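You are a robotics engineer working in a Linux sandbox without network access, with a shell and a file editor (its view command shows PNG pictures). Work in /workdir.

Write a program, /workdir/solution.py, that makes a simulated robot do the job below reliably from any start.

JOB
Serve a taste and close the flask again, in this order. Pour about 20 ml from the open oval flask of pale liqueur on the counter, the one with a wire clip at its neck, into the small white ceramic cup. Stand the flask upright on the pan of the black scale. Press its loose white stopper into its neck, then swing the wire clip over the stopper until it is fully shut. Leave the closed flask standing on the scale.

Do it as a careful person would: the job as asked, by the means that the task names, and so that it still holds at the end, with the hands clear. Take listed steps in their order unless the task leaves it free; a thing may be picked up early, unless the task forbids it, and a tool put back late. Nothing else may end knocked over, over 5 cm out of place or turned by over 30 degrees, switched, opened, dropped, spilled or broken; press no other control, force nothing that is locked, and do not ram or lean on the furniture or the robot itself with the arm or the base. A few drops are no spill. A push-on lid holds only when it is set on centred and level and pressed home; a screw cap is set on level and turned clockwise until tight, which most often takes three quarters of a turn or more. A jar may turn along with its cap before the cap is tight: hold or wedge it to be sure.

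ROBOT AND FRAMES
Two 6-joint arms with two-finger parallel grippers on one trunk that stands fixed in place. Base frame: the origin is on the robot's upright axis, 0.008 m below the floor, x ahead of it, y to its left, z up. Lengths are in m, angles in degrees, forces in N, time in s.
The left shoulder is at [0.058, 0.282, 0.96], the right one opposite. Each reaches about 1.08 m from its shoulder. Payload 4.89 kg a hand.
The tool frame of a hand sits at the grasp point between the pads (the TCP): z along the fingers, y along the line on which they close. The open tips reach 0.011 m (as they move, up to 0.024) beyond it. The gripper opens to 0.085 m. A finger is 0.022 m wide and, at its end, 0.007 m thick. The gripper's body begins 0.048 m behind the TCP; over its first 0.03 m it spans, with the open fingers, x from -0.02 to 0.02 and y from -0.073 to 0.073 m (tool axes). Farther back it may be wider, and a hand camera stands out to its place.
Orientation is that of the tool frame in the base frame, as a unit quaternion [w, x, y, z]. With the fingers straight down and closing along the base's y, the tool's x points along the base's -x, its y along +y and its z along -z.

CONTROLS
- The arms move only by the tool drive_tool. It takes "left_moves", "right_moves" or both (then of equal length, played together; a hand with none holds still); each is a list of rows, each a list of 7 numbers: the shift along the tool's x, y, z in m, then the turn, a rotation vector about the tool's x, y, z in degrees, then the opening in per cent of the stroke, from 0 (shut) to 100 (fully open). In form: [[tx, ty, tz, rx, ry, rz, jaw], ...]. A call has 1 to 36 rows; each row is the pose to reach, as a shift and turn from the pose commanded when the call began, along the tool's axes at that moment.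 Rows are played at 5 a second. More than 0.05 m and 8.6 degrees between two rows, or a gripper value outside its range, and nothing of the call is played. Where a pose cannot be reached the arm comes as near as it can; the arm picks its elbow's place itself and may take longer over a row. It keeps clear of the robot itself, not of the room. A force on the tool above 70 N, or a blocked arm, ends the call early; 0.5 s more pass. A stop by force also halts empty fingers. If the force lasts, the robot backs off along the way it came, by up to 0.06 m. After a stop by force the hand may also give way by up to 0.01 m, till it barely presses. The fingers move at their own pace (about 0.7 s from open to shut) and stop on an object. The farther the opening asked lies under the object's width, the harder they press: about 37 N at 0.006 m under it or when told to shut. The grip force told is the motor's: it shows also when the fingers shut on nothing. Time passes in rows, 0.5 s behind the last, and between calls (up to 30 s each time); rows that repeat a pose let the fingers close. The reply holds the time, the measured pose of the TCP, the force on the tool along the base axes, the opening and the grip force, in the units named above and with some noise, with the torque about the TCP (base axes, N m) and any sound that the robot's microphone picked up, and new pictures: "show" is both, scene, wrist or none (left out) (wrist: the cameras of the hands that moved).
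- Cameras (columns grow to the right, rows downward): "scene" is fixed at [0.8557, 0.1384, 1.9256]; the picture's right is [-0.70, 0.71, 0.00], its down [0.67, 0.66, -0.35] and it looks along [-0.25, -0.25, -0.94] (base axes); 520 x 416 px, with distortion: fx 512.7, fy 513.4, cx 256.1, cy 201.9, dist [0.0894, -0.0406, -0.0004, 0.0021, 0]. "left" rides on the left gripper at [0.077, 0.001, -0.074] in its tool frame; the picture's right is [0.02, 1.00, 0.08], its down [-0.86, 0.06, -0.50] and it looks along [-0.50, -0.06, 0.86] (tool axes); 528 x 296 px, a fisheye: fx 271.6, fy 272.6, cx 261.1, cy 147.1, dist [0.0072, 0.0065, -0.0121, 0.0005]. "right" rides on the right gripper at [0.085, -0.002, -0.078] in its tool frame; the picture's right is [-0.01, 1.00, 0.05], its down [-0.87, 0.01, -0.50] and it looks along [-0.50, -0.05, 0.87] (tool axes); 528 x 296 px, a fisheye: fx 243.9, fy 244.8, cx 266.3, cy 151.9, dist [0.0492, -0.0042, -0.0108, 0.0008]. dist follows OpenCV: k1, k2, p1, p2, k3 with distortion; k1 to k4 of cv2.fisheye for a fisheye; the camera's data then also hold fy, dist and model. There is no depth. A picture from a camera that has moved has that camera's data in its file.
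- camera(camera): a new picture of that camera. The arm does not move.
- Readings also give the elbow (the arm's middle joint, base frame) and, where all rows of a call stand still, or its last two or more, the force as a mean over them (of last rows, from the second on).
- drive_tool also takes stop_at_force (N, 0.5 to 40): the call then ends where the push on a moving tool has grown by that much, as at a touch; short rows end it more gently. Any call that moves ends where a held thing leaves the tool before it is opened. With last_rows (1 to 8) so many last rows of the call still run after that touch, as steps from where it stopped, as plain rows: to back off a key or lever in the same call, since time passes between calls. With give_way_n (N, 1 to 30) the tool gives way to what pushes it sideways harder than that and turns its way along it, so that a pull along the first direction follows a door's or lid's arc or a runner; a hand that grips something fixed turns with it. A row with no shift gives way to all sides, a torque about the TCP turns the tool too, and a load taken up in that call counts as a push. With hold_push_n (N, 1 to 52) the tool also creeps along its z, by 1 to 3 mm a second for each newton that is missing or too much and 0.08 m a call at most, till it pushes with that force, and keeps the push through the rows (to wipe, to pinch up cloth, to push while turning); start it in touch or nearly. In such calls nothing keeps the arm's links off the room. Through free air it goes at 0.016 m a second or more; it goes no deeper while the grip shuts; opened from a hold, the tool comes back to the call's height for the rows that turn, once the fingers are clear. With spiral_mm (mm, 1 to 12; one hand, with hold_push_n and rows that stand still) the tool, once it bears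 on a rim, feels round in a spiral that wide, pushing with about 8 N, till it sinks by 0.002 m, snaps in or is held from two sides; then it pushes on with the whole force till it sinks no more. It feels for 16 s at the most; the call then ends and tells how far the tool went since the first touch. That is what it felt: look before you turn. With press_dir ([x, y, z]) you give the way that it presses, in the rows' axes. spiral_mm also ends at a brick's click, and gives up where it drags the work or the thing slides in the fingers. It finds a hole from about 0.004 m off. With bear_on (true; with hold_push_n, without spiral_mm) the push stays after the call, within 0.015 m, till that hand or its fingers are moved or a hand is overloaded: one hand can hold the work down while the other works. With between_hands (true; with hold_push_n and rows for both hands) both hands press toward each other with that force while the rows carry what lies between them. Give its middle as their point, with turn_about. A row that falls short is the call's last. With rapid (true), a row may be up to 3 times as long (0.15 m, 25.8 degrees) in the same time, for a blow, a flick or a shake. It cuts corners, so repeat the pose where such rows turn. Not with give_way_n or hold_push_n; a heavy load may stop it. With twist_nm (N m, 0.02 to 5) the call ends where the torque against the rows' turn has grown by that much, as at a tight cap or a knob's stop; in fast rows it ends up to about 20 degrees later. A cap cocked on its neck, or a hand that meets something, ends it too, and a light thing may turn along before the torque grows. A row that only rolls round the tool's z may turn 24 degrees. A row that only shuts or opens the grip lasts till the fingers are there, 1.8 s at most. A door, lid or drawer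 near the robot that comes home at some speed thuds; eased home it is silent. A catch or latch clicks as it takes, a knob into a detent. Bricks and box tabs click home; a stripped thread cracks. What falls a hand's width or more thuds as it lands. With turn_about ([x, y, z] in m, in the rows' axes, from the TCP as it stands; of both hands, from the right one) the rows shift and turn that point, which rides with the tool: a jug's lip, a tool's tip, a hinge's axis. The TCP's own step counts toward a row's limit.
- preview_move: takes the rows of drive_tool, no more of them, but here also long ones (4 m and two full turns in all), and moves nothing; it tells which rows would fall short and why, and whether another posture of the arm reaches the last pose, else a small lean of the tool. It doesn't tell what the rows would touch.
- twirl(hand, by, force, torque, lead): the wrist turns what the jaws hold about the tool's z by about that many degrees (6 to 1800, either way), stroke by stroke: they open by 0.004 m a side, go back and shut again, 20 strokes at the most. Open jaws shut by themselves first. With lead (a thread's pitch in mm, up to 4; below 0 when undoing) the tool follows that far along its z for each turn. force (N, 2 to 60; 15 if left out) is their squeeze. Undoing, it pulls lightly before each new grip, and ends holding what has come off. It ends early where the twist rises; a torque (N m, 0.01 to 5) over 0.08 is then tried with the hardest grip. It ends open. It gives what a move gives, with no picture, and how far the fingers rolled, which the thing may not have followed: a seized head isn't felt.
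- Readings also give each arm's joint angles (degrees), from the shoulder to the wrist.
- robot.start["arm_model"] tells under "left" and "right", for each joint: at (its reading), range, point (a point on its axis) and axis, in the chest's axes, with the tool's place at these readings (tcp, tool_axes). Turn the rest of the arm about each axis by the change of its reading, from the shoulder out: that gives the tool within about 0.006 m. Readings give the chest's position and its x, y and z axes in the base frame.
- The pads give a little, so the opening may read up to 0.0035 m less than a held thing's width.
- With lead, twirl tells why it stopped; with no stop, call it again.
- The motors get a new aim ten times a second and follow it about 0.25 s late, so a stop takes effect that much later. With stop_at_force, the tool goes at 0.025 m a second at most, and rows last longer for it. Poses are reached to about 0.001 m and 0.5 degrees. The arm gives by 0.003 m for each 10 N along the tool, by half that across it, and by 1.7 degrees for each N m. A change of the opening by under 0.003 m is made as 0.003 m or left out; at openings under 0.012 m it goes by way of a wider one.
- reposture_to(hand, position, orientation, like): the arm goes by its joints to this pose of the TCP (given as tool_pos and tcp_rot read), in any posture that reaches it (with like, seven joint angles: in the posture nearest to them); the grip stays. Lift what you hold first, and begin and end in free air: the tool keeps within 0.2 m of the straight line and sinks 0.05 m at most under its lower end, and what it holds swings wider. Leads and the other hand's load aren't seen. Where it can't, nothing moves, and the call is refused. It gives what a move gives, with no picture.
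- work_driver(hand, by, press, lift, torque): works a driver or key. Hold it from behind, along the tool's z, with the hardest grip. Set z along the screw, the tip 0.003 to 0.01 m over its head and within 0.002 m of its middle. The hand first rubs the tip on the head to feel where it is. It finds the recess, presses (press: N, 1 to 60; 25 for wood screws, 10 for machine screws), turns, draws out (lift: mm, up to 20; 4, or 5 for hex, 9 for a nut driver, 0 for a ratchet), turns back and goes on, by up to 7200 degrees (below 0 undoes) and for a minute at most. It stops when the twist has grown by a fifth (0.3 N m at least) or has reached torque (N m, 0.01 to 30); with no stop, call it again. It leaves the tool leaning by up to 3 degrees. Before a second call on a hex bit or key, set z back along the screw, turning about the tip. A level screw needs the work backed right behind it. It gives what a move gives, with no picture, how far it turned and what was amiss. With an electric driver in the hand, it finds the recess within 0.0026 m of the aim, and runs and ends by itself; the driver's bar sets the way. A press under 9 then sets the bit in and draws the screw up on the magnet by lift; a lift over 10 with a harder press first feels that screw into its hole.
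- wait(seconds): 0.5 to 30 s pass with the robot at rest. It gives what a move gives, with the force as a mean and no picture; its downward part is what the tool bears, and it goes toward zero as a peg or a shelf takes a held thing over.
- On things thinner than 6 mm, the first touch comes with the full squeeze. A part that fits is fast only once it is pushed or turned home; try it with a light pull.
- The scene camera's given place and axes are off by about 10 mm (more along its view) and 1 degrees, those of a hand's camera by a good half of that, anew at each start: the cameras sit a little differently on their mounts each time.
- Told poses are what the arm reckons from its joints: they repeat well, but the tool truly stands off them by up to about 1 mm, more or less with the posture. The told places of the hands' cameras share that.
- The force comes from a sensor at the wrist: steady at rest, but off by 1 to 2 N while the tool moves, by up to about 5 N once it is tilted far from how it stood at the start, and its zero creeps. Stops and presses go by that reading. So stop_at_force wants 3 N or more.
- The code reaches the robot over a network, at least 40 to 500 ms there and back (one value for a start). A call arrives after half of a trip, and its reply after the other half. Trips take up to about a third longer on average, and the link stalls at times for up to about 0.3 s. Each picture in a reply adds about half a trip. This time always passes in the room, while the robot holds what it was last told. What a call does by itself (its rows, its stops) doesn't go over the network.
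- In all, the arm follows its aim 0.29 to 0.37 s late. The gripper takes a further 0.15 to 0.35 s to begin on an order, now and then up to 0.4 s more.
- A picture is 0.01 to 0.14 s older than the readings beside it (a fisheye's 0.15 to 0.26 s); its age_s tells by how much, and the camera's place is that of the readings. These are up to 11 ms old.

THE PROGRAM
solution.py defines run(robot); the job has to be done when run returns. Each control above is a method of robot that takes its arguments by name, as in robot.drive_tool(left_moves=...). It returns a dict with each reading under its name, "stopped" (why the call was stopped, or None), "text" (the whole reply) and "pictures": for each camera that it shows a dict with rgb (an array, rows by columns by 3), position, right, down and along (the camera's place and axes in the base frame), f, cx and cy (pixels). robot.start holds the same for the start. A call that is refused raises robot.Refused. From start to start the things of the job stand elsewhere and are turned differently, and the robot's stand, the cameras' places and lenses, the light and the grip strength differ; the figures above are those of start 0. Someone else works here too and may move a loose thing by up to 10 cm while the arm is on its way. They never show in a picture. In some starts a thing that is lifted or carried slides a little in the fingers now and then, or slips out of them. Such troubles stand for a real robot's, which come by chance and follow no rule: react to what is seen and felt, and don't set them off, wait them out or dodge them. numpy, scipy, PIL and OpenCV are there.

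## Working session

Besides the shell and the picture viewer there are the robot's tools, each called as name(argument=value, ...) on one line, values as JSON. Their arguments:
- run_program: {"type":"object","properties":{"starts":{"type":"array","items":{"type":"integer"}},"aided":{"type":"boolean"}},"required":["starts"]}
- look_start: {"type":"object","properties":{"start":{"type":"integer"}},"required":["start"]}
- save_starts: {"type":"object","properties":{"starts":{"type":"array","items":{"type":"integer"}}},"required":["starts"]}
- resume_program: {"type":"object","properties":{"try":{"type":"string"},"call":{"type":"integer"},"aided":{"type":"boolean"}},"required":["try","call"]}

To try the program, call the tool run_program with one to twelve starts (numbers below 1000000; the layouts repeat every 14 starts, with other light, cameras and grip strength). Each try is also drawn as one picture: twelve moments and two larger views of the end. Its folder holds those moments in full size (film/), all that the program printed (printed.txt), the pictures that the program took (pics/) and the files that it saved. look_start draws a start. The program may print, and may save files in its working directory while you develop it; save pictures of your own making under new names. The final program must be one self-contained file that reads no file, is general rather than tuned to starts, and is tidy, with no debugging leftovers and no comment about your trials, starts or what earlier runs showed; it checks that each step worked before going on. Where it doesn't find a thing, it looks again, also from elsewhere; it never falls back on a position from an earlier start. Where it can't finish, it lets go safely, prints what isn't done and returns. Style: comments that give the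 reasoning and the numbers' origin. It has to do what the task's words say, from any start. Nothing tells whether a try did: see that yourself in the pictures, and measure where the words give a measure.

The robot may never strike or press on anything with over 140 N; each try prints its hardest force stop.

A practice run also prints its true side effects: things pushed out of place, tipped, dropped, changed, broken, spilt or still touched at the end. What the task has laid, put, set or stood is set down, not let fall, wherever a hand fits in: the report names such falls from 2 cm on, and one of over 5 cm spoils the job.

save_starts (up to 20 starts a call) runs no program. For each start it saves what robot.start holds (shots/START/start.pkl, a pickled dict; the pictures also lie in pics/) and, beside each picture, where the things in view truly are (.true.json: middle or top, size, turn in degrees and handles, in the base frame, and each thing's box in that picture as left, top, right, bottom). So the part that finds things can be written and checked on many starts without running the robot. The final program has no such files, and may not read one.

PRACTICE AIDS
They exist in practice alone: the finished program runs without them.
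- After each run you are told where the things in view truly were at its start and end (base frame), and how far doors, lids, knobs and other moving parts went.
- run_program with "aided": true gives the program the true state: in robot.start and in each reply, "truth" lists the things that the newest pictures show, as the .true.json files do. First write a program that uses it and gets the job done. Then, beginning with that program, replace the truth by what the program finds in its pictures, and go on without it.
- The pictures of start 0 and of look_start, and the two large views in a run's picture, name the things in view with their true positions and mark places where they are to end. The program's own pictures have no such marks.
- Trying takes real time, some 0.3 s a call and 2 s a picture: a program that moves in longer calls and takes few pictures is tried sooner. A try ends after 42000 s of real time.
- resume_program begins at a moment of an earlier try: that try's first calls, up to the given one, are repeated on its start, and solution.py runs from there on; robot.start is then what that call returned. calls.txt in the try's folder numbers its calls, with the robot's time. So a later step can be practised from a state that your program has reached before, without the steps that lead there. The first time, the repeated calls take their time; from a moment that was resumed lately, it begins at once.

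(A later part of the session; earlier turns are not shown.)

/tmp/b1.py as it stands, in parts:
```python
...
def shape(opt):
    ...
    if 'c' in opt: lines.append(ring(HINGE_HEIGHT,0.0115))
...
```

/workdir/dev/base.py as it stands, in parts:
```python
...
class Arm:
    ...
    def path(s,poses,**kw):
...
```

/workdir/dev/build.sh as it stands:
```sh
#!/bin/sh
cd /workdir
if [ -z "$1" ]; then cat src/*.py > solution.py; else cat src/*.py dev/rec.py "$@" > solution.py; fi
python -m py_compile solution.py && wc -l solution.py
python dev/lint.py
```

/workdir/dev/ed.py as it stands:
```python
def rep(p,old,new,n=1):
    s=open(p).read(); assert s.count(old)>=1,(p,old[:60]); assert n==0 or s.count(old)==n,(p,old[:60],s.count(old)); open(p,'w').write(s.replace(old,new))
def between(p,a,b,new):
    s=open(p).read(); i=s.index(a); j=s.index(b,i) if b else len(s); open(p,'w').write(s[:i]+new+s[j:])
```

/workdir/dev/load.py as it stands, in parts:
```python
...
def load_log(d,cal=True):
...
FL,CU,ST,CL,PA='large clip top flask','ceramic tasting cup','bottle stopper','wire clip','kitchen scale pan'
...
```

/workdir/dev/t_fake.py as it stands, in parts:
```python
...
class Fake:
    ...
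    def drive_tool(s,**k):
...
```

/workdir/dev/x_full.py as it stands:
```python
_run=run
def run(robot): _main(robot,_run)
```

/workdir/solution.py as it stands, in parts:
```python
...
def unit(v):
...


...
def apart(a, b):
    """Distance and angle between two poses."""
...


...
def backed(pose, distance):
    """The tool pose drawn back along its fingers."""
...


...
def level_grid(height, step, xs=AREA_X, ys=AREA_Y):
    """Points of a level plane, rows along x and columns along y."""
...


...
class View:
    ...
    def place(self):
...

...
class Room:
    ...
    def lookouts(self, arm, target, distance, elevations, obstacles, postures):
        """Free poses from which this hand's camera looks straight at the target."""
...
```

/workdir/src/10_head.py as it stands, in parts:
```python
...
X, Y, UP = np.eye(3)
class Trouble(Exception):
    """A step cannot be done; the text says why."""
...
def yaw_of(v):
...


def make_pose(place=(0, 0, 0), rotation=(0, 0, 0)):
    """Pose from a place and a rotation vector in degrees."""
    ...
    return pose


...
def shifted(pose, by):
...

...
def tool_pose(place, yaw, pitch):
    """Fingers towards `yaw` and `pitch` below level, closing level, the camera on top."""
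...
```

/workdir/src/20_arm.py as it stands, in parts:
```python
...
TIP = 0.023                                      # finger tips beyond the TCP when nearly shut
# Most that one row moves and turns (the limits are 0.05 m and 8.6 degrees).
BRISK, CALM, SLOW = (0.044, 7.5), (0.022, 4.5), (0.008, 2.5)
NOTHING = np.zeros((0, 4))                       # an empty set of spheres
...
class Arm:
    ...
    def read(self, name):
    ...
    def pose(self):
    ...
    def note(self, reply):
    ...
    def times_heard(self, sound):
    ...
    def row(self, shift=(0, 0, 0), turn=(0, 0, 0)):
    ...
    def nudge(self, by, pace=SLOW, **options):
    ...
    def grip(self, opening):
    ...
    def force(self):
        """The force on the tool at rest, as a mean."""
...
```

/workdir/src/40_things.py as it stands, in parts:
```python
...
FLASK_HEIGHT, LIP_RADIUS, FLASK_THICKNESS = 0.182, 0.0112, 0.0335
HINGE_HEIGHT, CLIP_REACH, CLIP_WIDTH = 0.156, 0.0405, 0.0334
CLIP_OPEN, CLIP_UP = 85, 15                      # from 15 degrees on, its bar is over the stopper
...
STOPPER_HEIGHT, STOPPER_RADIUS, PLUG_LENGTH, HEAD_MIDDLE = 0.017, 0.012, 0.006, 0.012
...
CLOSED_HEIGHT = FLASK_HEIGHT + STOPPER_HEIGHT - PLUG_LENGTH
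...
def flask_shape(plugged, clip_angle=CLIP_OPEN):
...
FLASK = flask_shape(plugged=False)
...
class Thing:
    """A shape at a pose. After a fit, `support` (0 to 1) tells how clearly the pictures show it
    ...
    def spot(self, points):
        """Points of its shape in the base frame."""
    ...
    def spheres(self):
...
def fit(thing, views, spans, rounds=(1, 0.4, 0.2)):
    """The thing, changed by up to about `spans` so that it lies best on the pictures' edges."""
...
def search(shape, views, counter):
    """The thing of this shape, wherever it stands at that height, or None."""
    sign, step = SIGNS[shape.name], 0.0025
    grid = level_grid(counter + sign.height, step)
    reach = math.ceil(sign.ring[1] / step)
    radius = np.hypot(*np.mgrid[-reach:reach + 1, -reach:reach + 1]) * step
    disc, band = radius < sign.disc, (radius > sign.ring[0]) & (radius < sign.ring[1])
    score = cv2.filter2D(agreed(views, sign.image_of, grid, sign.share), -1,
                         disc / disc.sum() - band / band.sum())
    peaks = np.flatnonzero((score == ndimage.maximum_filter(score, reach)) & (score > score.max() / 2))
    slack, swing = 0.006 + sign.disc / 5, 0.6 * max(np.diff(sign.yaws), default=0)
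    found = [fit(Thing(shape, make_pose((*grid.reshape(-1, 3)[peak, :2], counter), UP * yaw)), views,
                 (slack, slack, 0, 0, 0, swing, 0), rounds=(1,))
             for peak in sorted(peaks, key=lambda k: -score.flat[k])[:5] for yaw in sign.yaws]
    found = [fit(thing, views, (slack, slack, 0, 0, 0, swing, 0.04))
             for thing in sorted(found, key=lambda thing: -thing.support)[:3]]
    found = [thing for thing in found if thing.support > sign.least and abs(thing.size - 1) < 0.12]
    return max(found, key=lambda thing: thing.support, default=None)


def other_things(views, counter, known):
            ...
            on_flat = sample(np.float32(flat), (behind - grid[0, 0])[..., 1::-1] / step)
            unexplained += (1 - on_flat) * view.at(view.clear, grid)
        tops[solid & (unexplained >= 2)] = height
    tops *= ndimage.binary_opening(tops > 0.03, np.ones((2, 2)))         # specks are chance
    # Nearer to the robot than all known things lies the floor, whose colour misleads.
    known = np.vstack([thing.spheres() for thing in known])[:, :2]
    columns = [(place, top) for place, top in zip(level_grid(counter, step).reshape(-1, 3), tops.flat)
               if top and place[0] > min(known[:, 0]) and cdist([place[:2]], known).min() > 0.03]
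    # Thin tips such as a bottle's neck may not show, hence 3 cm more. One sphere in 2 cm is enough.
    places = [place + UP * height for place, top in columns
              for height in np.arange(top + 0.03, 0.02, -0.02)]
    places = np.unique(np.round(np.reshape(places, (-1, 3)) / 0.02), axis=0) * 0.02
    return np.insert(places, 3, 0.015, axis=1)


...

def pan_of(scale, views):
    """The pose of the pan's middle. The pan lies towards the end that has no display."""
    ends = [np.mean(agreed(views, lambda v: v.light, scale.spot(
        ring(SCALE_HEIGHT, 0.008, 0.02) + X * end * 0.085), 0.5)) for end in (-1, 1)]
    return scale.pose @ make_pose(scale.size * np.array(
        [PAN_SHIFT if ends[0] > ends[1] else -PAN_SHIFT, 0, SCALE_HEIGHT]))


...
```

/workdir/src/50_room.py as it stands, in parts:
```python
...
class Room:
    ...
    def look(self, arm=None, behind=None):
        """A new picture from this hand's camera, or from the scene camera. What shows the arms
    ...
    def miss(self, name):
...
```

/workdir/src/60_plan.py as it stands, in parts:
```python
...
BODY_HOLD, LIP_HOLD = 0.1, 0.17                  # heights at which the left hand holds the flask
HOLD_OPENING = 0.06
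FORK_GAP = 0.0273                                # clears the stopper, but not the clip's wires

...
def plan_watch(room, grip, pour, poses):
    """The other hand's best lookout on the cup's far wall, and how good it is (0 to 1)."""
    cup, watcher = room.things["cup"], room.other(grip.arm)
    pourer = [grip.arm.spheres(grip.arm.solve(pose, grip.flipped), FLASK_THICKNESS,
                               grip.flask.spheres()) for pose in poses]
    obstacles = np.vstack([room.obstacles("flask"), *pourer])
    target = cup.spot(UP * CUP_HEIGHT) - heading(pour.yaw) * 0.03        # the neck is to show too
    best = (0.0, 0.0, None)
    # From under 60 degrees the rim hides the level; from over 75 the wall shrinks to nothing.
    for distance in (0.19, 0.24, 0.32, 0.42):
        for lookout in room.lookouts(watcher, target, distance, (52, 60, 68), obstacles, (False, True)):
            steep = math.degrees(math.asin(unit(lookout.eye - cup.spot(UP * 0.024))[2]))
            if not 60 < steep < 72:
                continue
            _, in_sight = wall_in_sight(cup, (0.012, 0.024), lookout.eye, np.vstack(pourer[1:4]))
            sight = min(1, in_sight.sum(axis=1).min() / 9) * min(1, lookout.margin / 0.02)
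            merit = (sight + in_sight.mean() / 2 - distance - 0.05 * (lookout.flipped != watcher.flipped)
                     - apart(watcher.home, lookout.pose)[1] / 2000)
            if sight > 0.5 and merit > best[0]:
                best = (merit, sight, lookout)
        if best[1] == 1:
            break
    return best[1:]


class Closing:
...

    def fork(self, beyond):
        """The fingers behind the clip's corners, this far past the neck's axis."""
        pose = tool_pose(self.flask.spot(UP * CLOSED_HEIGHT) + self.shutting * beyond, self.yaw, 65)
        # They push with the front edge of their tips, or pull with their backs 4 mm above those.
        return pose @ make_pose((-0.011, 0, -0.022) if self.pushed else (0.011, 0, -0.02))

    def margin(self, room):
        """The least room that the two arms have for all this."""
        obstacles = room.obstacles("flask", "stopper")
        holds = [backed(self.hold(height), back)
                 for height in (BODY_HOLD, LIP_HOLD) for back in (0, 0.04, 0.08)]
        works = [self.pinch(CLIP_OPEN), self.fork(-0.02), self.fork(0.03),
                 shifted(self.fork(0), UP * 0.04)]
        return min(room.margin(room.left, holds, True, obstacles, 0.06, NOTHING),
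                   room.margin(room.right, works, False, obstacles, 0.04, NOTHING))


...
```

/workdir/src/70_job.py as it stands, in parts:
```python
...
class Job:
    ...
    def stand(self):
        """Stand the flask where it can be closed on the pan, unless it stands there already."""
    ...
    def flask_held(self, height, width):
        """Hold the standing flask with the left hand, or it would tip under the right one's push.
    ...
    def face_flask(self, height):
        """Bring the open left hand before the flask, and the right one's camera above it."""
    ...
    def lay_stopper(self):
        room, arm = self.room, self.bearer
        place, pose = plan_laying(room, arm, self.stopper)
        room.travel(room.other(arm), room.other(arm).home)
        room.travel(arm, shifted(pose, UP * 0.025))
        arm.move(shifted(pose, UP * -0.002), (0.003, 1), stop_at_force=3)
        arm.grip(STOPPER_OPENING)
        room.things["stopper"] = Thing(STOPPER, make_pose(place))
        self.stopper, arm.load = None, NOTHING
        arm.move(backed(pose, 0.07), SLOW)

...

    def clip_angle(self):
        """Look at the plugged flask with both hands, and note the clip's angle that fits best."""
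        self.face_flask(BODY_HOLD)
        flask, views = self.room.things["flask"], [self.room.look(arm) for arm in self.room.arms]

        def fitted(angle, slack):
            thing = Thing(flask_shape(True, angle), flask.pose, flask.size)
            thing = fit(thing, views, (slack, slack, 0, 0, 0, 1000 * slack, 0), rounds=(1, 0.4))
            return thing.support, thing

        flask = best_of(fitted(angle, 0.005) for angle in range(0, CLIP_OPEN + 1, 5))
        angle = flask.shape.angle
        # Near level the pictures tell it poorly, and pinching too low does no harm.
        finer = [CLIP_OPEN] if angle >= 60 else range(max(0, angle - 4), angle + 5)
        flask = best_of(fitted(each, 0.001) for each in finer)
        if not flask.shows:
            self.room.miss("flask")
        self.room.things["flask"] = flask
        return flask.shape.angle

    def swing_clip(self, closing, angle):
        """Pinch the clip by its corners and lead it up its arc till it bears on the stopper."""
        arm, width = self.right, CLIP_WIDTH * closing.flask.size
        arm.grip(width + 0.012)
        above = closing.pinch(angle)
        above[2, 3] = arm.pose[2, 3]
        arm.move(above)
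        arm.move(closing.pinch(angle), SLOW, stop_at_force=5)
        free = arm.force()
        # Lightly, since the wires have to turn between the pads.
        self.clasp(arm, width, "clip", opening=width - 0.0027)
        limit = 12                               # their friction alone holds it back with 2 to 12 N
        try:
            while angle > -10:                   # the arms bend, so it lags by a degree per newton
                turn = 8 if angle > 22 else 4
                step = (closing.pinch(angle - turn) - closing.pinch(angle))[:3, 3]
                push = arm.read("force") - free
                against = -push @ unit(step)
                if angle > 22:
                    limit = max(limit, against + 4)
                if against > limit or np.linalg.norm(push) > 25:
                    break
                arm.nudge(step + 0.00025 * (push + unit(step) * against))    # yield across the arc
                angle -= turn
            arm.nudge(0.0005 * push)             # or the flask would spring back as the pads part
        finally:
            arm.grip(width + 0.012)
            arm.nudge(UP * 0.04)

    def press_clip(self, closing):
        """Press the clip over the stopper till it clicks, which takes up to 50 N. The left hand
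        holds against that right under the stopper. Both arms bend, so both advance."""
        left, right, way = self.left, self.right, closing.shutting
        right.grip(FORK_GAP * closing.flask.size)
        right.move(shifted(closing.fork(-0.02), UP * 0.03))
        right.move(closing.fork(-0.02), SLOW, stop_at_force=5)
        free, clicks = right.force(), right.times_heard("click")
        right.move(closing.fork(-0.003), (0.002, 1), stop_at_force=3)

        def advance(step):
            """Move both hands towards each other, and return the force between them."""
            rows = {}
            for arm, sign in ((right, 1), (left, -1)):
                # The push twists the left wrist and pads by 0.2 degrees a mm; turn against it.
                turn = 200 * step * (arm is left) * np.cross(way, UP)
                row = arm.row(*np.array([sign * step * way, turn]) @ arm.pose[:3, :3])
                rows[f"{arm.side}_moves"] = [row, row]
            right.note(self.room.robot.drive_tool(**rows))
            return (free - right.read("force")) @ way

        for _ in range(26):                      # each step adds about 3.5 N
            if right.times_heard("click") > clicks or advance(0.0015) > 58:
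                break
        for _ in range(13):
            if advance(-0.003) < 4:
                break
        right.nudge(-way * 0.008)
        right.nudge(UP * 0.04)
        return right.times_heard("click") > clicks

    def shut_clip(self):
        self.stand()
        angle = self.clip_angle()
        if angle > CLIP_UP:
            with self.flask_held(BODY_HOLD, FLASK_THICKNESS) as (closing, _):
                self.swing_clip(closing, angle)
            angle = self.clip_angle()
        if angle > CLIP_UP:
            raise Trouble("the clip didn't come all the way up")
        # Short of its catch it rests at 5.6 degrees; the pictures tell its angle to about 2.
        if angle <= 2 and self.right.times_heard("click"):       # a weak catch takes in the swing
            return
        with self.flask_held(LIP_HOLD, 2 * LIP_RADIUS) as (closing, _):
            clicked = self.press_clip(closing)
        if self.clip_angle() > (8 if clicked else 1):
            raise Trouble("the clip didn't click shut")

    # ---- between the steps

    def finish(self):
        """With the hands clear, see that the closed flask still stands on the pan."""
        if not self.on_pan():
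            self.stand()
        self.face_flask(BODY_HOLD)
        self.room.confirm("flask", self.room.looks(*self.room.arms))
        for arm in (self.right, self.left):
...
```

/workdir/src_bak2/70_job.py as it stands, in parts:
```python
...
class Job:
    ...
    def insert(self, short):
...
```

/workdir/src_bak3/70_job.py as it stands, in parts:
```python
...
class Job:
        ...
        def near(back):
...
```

```bash
cd /workdir && grep -h " clip [0-9]" runs/03[0-4]_*/debug.txt runs/02[789]_*/debug.txt | awk '{print $3, $4, $6}' | sort -k2,2n -k1,1n | awk '{printf "%s/%s(%s) ", $1,$2,$3}'; echo; grep -c "click" runs/031_*/debug.txt | tr '\n' ' '; grep -h "EVENT" runs/03[0-4]_*/debug.txt | awk '{print $5}' | sort | uniq -c
```

```text
0/0.0(0.28) 0/0.0(0.29) 0/0.0(0.29) 0/0.0(0.30) 0/0.0(0.30) 0/0.0(0.30) 0/0.0(0.31) 0/0.0(0.31) 0/0.0(0.32) 0/0.0(0.33) 0/0.0(0.33) 0/0.0(0.33) 0/0.0(0.33) 0/0.0(0.34) 0/0.0(0.34) 0/0.0(0.35) 0/0.0(0.35) 0/0.0(0.35) 0/0.0(0.37) 0/0.0(0.38) 0/0.0(0.38) 0/0.0(0.38) 0/0.0(0.39) 1/0.0(0.35) 0/5.6(0.16) 3/5.6(0.32) 4/5.6(0.31) 5/5.6(0.28) 5/5.6(0.30) 5/5.6(0.31) 5/5.6(0.32) 5/5.6(0.32) 5/5.6(0.32) 5/5.6(0.33) 5/5.6(0.33) 5/5.6(0.34) 5/5.6(0.34) 5/5.6(0.35) 5/5.6(0.37) 5/5.6(0.39) 6/5.6(0.30) 6/5.6(0.30) 6/5.6(0.33) 6/5.6(0.35) 6/5.6(0.35) 6/5.6(0.38) 6/5.6(0.38) 7/5.6(0.27) 11/5.6(0.25) 23/24.4(0.33) 24/24.4(0.35) 85/85.0(0.28) 85/85.0(0.30) 85/85.0(0.31) 85/85.0(0.32) 85/85.0(0.32) 85/85.0(0.33) 85/85.0(0.33) 85/85.0(0.34) 85/85.0(0.34) 85/85.0(0.35) 85/85.0(0.35) 85/85.0(0.35) 85/85.0(0.37) 85/85.0(0.38) 85/85.0(0.39) 85/85.0(0.39) 85/85.0(0.39) 85/85.0(0.39) 85/85.0(0.39) 85/85.0(0.39) 85/85.0(0.39) 85/85.0(0.39) 85/85.0(0.39) 85/85.0(0.40) 85/85.0(0.41) 
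runs/031_start44/debug.txt:1 runs/031_start49/debug.txt:1 runs/031_start50/debug.txt:1 runs/031_start51/debug.txt:1 runs/031_start52/debug.txt:1 runs/031_start53/debug.txt:1 runs/031_start54/debug.txt:1 runs/031_start55/debug.txt:1 runs/031_start56/debug.txt:1 runs/031_start57/debug.txt:1 runs/031_start59/debug.txt:1 runs/031_start60/debug.txt:1       5 None
     20 click
     21 snap
      1 thud
```

```bash
cd /workdir && export OMP_NUM_THREADS=1; python - <<'EOF'
import sys; sys.path.insert(0,'dev')
from ed import *
J='src/70_job.py'; P='src/60_plan.py'
between(J,"    def clip_angle(self):","    def swing_clip(",'''    def clip_angle(self):
        """Look at the plugged flask with both hands, and note how it and its clip stand."""
        room = self.room
        self.face_flask(BODY_HOLD)
        flask = with_clip(room.things["flask"], [room.look(arm) for arm in room.arms])
        if not flask.shows:
            room.miss("flask")
        room.things["flask"] = flask
        return flask.shape.angle

''')
between(J,"    def press_clip(self, closing):","    # ---- between the steps",'''    def press_clip(self, closing):
        """Press the clip over the stopper till it clicks, which takes up to 50 N. The left hand
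        holds against that right under the stopper. Both arms bend, so both advance."""
        left, right, way = self.left, self.right, closing.shutting
        right.grip(FORK_GAP)
        right.move(shifted(closing.fork(-0.02), UP * 0.03))
        right.move(closing.fork(-0.02), SLOW, stop_at_force=5)
        free, untwisted, clicks = right.force(), right.read("ft_torque"), right.times_heard("click")
        right.move(closing.fork(-0.003), CREEP, stop_at_force=3)
        at_touch = right.pose - left.pose

        def advance(step):
            """Move both hands towards each other, and return the force between them."""
            # The right hand turns with the torque, or one finger would bear it all and twist the
            # flask. The left one turns against its wrist's bending, of 0.2 degrees a mm.
            moves = {right: (step * way, 2.5 * UP * (right.read("ft_torque") - untwisted)),
                     left: (-step * way, 200 * step * np.cross(way, UP))}
            rows = {f"{arm.side}_moves": [arm.row(*np.array(move) @ arm.pose[:3, :3])] * 2
                    for arm, move in moves.items()}
            right.note(self.room.robot.drive_tool(**rows))
            return (free - right.read("force")) @ way

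        for _ in range(40):                      # each step adds about 3.5 N
            if right.times_heard("click") > clicks or advance(0.0015) > 60:
                break
            if (right.pose - left.pose - at_touch)[:3, 3] @ way > 0.012:     # it clicks within 5 mm
                self.room.things["flask"].size *= 0.99       # the bar was 2 mm lower than thought
                break
        for _ in range(13):
            if advance(-0.003) < 4:
                break
        right.nudge(-way * 0.008)
        right.nudge(UP * 0.04)
        return right.times_heard("click") > clicks

    def shut_clip(self):
        self.stand()
        angle = self.clip_angle()
        if angle > CLIP_UP:
            with self.flask_held(BODY_HOLD, FLASK_THICKNESS) as (closing, _):
                self.swing_clip(closing, angle)
            angle = self.clip_angle()
        if angle > CLIP_UP:
            raise Trouble("the clip didn't come all the way up")
        # Short of its catch it rests at 5.6 degrees; the pictures tell its angle to about 2.
        if angle <= 2 and self.right.times_heard("click"):       # a weak catch takes in the swing
            return
        with self.flask_held(LIP_HOLD, 2 * LIP_RADIUS) as (closing, _):
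            clicked = self.press_clip(closing)
        if self.clip_angle() > 8 or not clicked:
            raise Trouble("the clip didn't click shut")

''')
rep('src/20_arm.py',"BRISK, CALM, SLOW = (0.044, 7.5), (0.022, 4.5), (0.008, 2.5)","BRISK, CALM, SLOW, CREEP = (0.044, 7.5), (0.022, 4.5), (0.008, 2.5), (0.003, 1)")
rep(J,"(0.003, 1), stop_at_force=3","CREEP, stop_at_force=3",2)
rep(P,"FORK_GAP = 0.0273                                # clears the stopper, but not the clip's wires","FORK_GAP = 0.0215                                # the fingers meet the clip's bar, not the stopper")
between(P,"    def fork(self, beyond):","    def margin(self, room):",'''    def fork(self, beyond):
        """The finger tips behind the two ends of the clip's bar, this far past the neck's axis.

        As measured, 2 mm lower they rub on the stopper, and 4 mm higher they slip over the bar."""
        bar = self.flask.spot(UP * (CLOSED_HEIGHT + 0.004)) + self.shutting * beyond
        edge = (-0.011, 0, -0.022) if self.pushed else (0.011, 0, -0.02)     # their front or back
        return tool_pose(bar, self.yaw, 65) @ make_pose(edge)

''')
rep('src/40_things.py',"def pan_of(scale, views):",'''def with_clip(flask, views):
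    """The plugged flask in the turn, and with its clip at the angle, that fit these views best."""
    def best(near, angles, turns, slack):
        guesses = [Thing(flask_shape(True, angle), near.pose @ make_pose(rotation=UP * turn),
                         near.size) for angle in angles for turn in turns]
        return max((fit(guess, views, (slack, slack, 0, 0, 0, 1000 * slack, 0), rounds=(1, 0.4))
                    for guess in guesses), key=lambda thing: thing.support)

    flask = best(flask, range(0, CLIP_OPEN + 1, 5), range(-20, 21, 10), 0.005)
    angle = flask.shape.angle
    # Near level the pictures tell the angle poorly, and pinching too low does no harm.
    finer = [CLIP_OPEN] if angle >= 60 else range(max(0, angle - 4), angle + 5)
    return best(flask, finer, (-2, 0, 2), 0.001)


def pan_of(scale, views):''')
EOF
cat > dev/t_clip2.py <<'EOF'
import sys; sys.path.insert(0,'dev')
from load import *
for d in sys.argv[1:]:
    views,cams,h,truth,log=load_log(d); V=[v for v in views if 'clip_angle' in v.st]; F=pickle.load(open(d+'/fits.pkl','rb')); out=[]
    for a,b in zip(V[::2],V[1::2]):
        f=[f for f in F if f[0]=='confirm' and f[4][0]['name']=='flask' and max(f[1])<a.k][-1][4]
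        t0=time.time(); r=with_clip(Thing(FLASK,f[1],f[2]),[a,b]); T=b.truth
        out.append('%d/%s s%.2f y%+.0f(%+.0f) d%.1f'%(r.shape.angle,T[CL]['now'],r.support,(yaw_of(r.pose[:,0])-T[FL]['yaw']+180)%360-180,(yaw_of(f[1][:,0])-T[FL]['yaw']+180)%360-180,1000*np.linalg.norm(r.pose[:2,3]-T[FL]['centre'][:2])))
    print(d[-11:],'top %+.1f'%(1000*(r.spot(UP*FLASK_HEIGHT)[2]-T[FL]['foot_top_z'][1])),' | '.join(out),'%.1fs'%(time.time()-t0),flush=True)
EOF
(python dev/t_clip2.py runs/034_* runs/031_start[45][0-4] > /tmp/a.txt 2>&1 &) ; python dev/t_clip2.py runs/031_start[45][5-9] runs/031_start60 runs/032_start{58,61,62,64,69} > /tmp/b.txt 2>&1; sleep 5; cat /tmp/a.txt /tmp/b.txt
```

```text
034_start67 top -0.9 85/85.0 s0.33 y+1(-2) d0.8 | 5/5.6 s0.30 y+1(-0) d0.8 | 0/0.0 s0.33 y+0(+0) d0.9 3.5s
034_start70 top -0.4 85/85.0 s0.39 y-0(+1) d0.3 | 5/5.6 s0.37 y-0(-0) d0.3 | 0/0.0 s0.39 y-0(+0) d0.8 2.5s
034_start73 top -1.2 85/85.0 s0.39 y-1(-0) d0.0 | 5/5.6 s0.39 y-1(-1) d0.2 | 6/5.6 s0.33 y-1(+11) d1.1 | 6/5.6 s0.34 y-1(+11) d0.8 | 6/5.6 s0.32 y-1(+18) d1.0 2.7s
034_start75 top -0.8 85/85.0 s0.34 y+0(+0) d1.0 | 5/5.6 s0.33 y-0(+0) d0.4 | 0/0.0 s0.33 y-0(-1) d0.6 2.7s
031_start44 top +0.5 85/85.0 s0.38 y-1(+1) d1.3 | 5/5.6 s0.32 y-1(-0) d0.3 | 0/0.0 s0.37 y+1(+0) d0.5 2.6s
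031_start50 top +0.9 85/85.0 s0.34 y+1(+1) d1.5 | 0/0.0 s0.38 y-0(+1) d0.8 2.4s
031_start51 top -0.9 85/85.0 s0.37 y-0(-0) d0.4 | 23/24.4 s0.33 y-2(-0) d0.1 | 24/24.4 s0.35 y-0(-0) d0.7 | 5/5.6 s0.34 y-1(+0) d0.6 | 0/0.0 s0.35 y+2(-1) d0.8 2.6s
031_start52 top -0.7 85/85.0 s0.39 y-0(+1) d0.5 | 0/0.0 s0.38 y+2(-0) d0.5 2.7s
031_start53 top -0.2 85/85.0 s0.32 y-0(-0) d0.9 | 5/5.6 s0.32 y+1(-0) d0.9 | 0/0.0 s0.29 y+3(+2) d0.6 2.4s
031_start54 top +1.3 85/85.0 s0.28 y-1(+1) d0.5 | 5/5.6 s0.28 y+1(+1) d1.0 | 0/0.0 s0.28 y+1(+1) d0.9 2.7s
031_start49 top -1.1 85/85.0 s0.39 y+0(-0) d1.0 | 4/5.6 s0.31 y-1(+1) d0.7 | 0/0.0 s0.33 y-3(-1) d1.0 3.4s
031_start55 top +0.0 85/85.0 s0.39 y-1(-2) d0.6 | 6/5.6 s0.30 y-0(-0) d1.1 | 0/0.0 s0.30 y+0(-0) d0.9 2.7s
031_start56 top -1.0 85/85.0 s0.35 y+1(+1) d1.1 | 5/5.6 s0.33 y+2(+1) d1.9 | 0/0.0 s0.31 y-0(+1) d1.1 2.4s
031_start57 top -0.3 85/85.0 s0.31 y+1(+1) d1.8 | 7/5.6 s0.27 y-1(+1) d1.9 | 0/0.0 s0.29 y-2(-1) d1.6 2.7s
031_start59 top -0.6 85/85.0 s0.35 y-2(+1) d0.1 | 6/5.6 s0.33 y-0(+1) d0.5 | 0/0.0 s0.31 y+0(+0) d0.7 2.7s
031_start60 top -0.3 85/85.0 s0.32 y+0(-1) d0.3 | 5/5.6 s0.35 y+1(-0) d0.4 | 0/0.0 s0.30 y+0(+0) d0.5 2.5s
032_start58 top +0.2 85/85.0 s0.39 y+0(+0) d1.0 | 6/5.6 s0.38 y+2(+0) d1.0 | 0/0.0 s0.36 y+2(-0) d1.1 2.6s
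032_start61 top -1.5 85/85.0 s0.33 y+0(+0) d1.3 | 5/5.6 s0.32 y-1(+0) d1.3 | 0/0.0 s0.32 y-1(-0) d1.2 2.6s
032_start62 top -0.3 85/85.0 s0.39 y-1(-2) d1.1 | 6/5.6 s0.35 y-1(-1) d0.9 | 0/0.0 s0.34 y-2(-3) d1.1 2.5s
032_start64 top -0.0 85/85.0 s0.39 y+0(+1) d0.2 | 6/5.6 s0.38 y-0(+0) d0.9 | 0/0.0 s0.38 y-1(-0) d0.2 2.2s
032_start69 top -0.1 85/85.0 s0.41 y+1(+1) d1.5 | 0/0.0 s0.33 y-0(+1) d0.5 2.4s
```

```bash
cd /workdir && export OMP_NUM_THREADS=1; python - <<'EOF'
import sys; sys.path.insert(0,'dev')
from ed import *
P='src/60_plan.py'
between(P,"    def fork(self, beyond):","    def margin(self, room):",'''    def fork(self, beyond):
        """The finger tips behind the two ends of the clip's bar, this far past the neck's axis.

        As measured, 2 mm lower they rub on the stopper, and 3 mm higher they slip over the bar."""
        bar = self.flask.spot(UP * (HINGE_HEIGHT + CLIP_REACH)) + self.shutting * beyond
        edge = (-0.011, 0, -0.022) if self.pushed else (0.011, 0, -0.021)    # their front or back
        return tool_pose(bar, self.yaw, 65) @ make_pose(edge)

''')
EOF
dev/build.sh dev/x_full.py; cat dev/lint.py; awk 'length>100 {print FILENAME":"FNR": "$0}' src/*.py
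```

```text
1917 solution.py
12 long lines
import dis,builtins,sys,ast,re,glob
src=''.join(open(f).read() for f in sorted(glob.glob('/workdir/src/*.py'))); g={}; code=compile(src,'s','exec'); exec(code,g)
def walk(c):
    for i in dis.get_instructions(c):
        if i.opname=='LOAD_GLOBAL' and i.argval not in g and not hasattr(builtins,i.argval): print('UNDEFINED',i.argval,c.co_name)
    for k in c.co_consts:
        if hasattr(k,'co_code'): walk(k)
walk(code)
tree=ast.parse(src)
names={n.name for n in ast.walk(tree) if isinstance(n,(ast.FunctionDef,ast.ClassDef))}|{k for k in g if not k.startswith('__')}
for n in names:
    if len(re.findall(r'\b%s\b'%n,src))<2 and n!='run': print('UNUSED',n)
for f in ast.walk(tree):
    if isinstance(f,ast.FunctionDef):
        N=[n for n in ast.walk(f) if isinstance(n,ast.Name)]
        for n in {n.id for n in N if isinstance(n.ctx,ast.Store)}-{n.id for n in N if isinstance(n.ctx,ast.Load)}-{'_'}: print('UNUSED LOCAL',n,f.name)
stored={n.attr for n in ast.walk(tree) if isinstance(n,ast.Attribute) and isinstance(n.ctx,ast.Store)}|names
for n in ast.walk(tree):
    if isinstance(n,ast.Attribute) and isinstance(n.value,ast.Name) and n.value.id in('self','room','arm','job') and n.attr not in stored: print('NO ATTR',n.attr,n.lineno)
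L=[i+1 for i,l in enumerate(src.split('\n')) if len(l)>100]; print(len(L),'long lines')
src/20_arm.py:42:     return (beyond | (np.linalg.norm(np.cross(centres, ways), axis=-1) > spheres[:, 3])).all(axis=-1)
src/40_things.py:229:     peaks = np.flatnonzero((score == ndimage.maximum_filter(score, reach)) & (score > score.max() / 2))
src/40_things.py:231:     found = [fit(Thing(shape, make_pose((*grid.reshape(-1, 3)[peak, :2], counter), UP * yaw)), views,
src/40_things.py:262:     columns = [(place, top) for place, top in zip(level_grid(counter, step).reshape(-1, 3), tops.flat)
src/60_plan.py:8: STEEP = 60                                       # what the right hand's pitch can be all over the pan
src/60_plan.py:10: FLATTEST, STEEPEST = 30, 110                     # pitches at which hand and camera clear the counter
src/60_plan.py:80:     # Single drops fly on along the neck: the lower and the nearer the lip, the more the cup catches.
src/60_plan.py:131:         for lookout in room.lookouts(watcher, target, distance, (52, 60, 68), obstacles, (False, True)):
src/60_plan.py:137:             merit = (sight + in_sight.mean() / 2 - distance - 0.05 * (lookout.flipped != watcher.flipped)
src/60_plan.py:270:     return [(min(turn, shape.angle) / 1e3, backed(tool_pose(shape.spheres[0, :3], yaw, pitch), TIP - 0.001))
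src/60_plan.py:311:         return tool_pose(place + UP * HEAD_MIDDLE, yaw, pitch) @ make_pose(-stopper.spheres()[0, :3])
src/70_job.py:169:                 dip += 2 * (dip < 74 and not self.poured)                # here a degree gives little
```

```bash
cd /workdir && export OMP_NUM_THREADS=1; python - <<'EOF'
import sys; sys.path.insert(0,'dev')
from ed import *
A,T,P,J='src/20_arm.py','src/40_things.py','src/60_plan.py','src/70_job.py'
rep(A,"    return (beyond | (np.linalg.norm(np.cross(centres, ways), axis=-1) > spheres[:, 3])).all(axis=-1)",
"    beside = np.linalg.norm(np.cross(centres, ways), axis=-1) > spheres[:, 3]\n    return (beyond | beside).all(axis=-1)")
between(T,"    peaks = np.flatnonzero(","    found = [fit(thing, views, (slack, slack, 0, 0, 0, swing, 0.04))",
'''    peaks = (score == ndimage.maximum_filter(score, reach)) & (score > score.max() / 2)
    places = grid[peaks][np.argsort(-score[peaks])[:5]] - UP * sign.height
    slack, swing = 0.006 + sign.disc / 5, 0.6 * max(np.diff(sign.yaws), default=0)
    found = [fit(Thing(shape, make_pose(place, UP * yaw)), views, (slack, slack, 0, 0, 0, swing, 0),
                 rounds=(1,)) for place in places for yaw in sign.yaws]
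''')
between(T,"    columns = [(place, top)","    # Thin tips",
'''    feet = level_grid(counter, step).reshape(-1, 3)
    columns = [(place, top) for place, top in zip(feet, tops.flat)
               if top and place[0] > min(known[:, 0]) and cdist([place[:2]], known).min() > 0.03]
''')
rep(P,"# what the right hand's pitch can be all over the pan","# the right hand reaches all the pan at this pitch")
rep(P,"# pitches at which hand and camera clear the counter","# pitches at which the hand clears the counter")
rep(P,"    # Single drops fly on along the neck: the lower and the nearer the lip, the more the cup catches.","    # Single drops fly on along the neck, so the lip stays low and short of the cup's middle.")
between(P,"        for lookout in room.lookouts(watcher, target, distance","            if not 60 < steep",
'''        for lookout in room.lookouts(watcher, target, distance, (52, 60, 68), obstacles,
                                     (False, True)):
            steep = math.degrees(math.asin(unit(lookout.eye - cup.spot(UP * 0.024))[2]))
''')
between(P,"            merit = (sight + in_sight.mean()","            if sight > 0.5",
'''            effort = apart(watcher.home, lookout.pose)[1] + 100 * (lookout.flipped != watcher.flipped)
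            merit = sight + in_sight.mean() / 2 - distance - effort / 2000
''')
rep(P,"effort = apart(watcher.home, lookout.pose)[1] + 100 * (lookout.flipped != watcher.flipped)","turn = apart(watcher.home, lookout.pose)[1] + 100 * (lookout.flipped != watcher.flipped)")
rep(P,"distance - effort / 2000","distance - turn / 2000")
rep(P,"    return [(min(turn, shape.angle) / 1e3, backed(tool_pose(shape.spheres[0, :3], yaw, pitch), TIP - 0.001))",
"    head = shape.spheres[0, :3]\n    return [(min(turn, shape.angle) / 1e3, backed(tool_pose(head, yaw, pitch), TIP - 0.001))")
rep(P,"        return tool_pose(place + UP * HEAD_MIDDLE, yaw, pitch) @ make_pose(-stopper.spheres()[0, :3])",
"        head_in_hand = stopper.spheres()[0, :3]\n        return tool_pose(place + UP * HEAD_MIDDLE, yaw, pitch) @ make_pose(-head_in_hand)")
rep(J,"                dip += 2 * (dip < 74 and not self.poured)                # here a degree gives little","                dip += 2 * (dip < 74 and not self.poured)                # far from the first drop")
EOF
dev/build.sh dev/x_full.py; grep -n "^[A-Za-z].*$" solution.py | sed -n 1,3p; python - <<'EOF'
import re
s=open('/workdir/solution.py').read().split('# ---- dev harness')[0]
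L=s.split('\n')
for i,l in enumerate(L):
    if l.startswith('# -----'): print(i,[len(x) for x in L[i-3:i+3]])
EOF
timeout 500 python dev/t_fake.py 0 4 3 2>&1 | tail -8
```

```text
1922 solution.py
0 long lines
10:Lengths are in m, angles in degrees, forces in N. A pose is a 4 x 4 matrix in the base frame.
12:import functools
13:import itertools
37 [69, 0, 0, 95, 0, 12]
105 [80, 0, 0, 95, 0, 91]
312 [70, 0, 0, 95, 0, 90]
483 [43, 0, 0, 95, 0, 33]
819 [89, 0, 0, 97, 0, 96]
1034 [32, 0, 0, 95, 0, 92]
1367 [27, 0, 0, 95, 0, 53]
0 flask [0.09 0.01] ok lf rows 1208 jump 11 t 12
1 flask [-0.1  -0.01] ok lf rows 1228 jump 16 t 10
2 flask [-0.    0.06] ok rf rows 1461 jump 13 t 8
3 flask [0.05 0.03] ok lf rows 1193 jump 11 t 23
```

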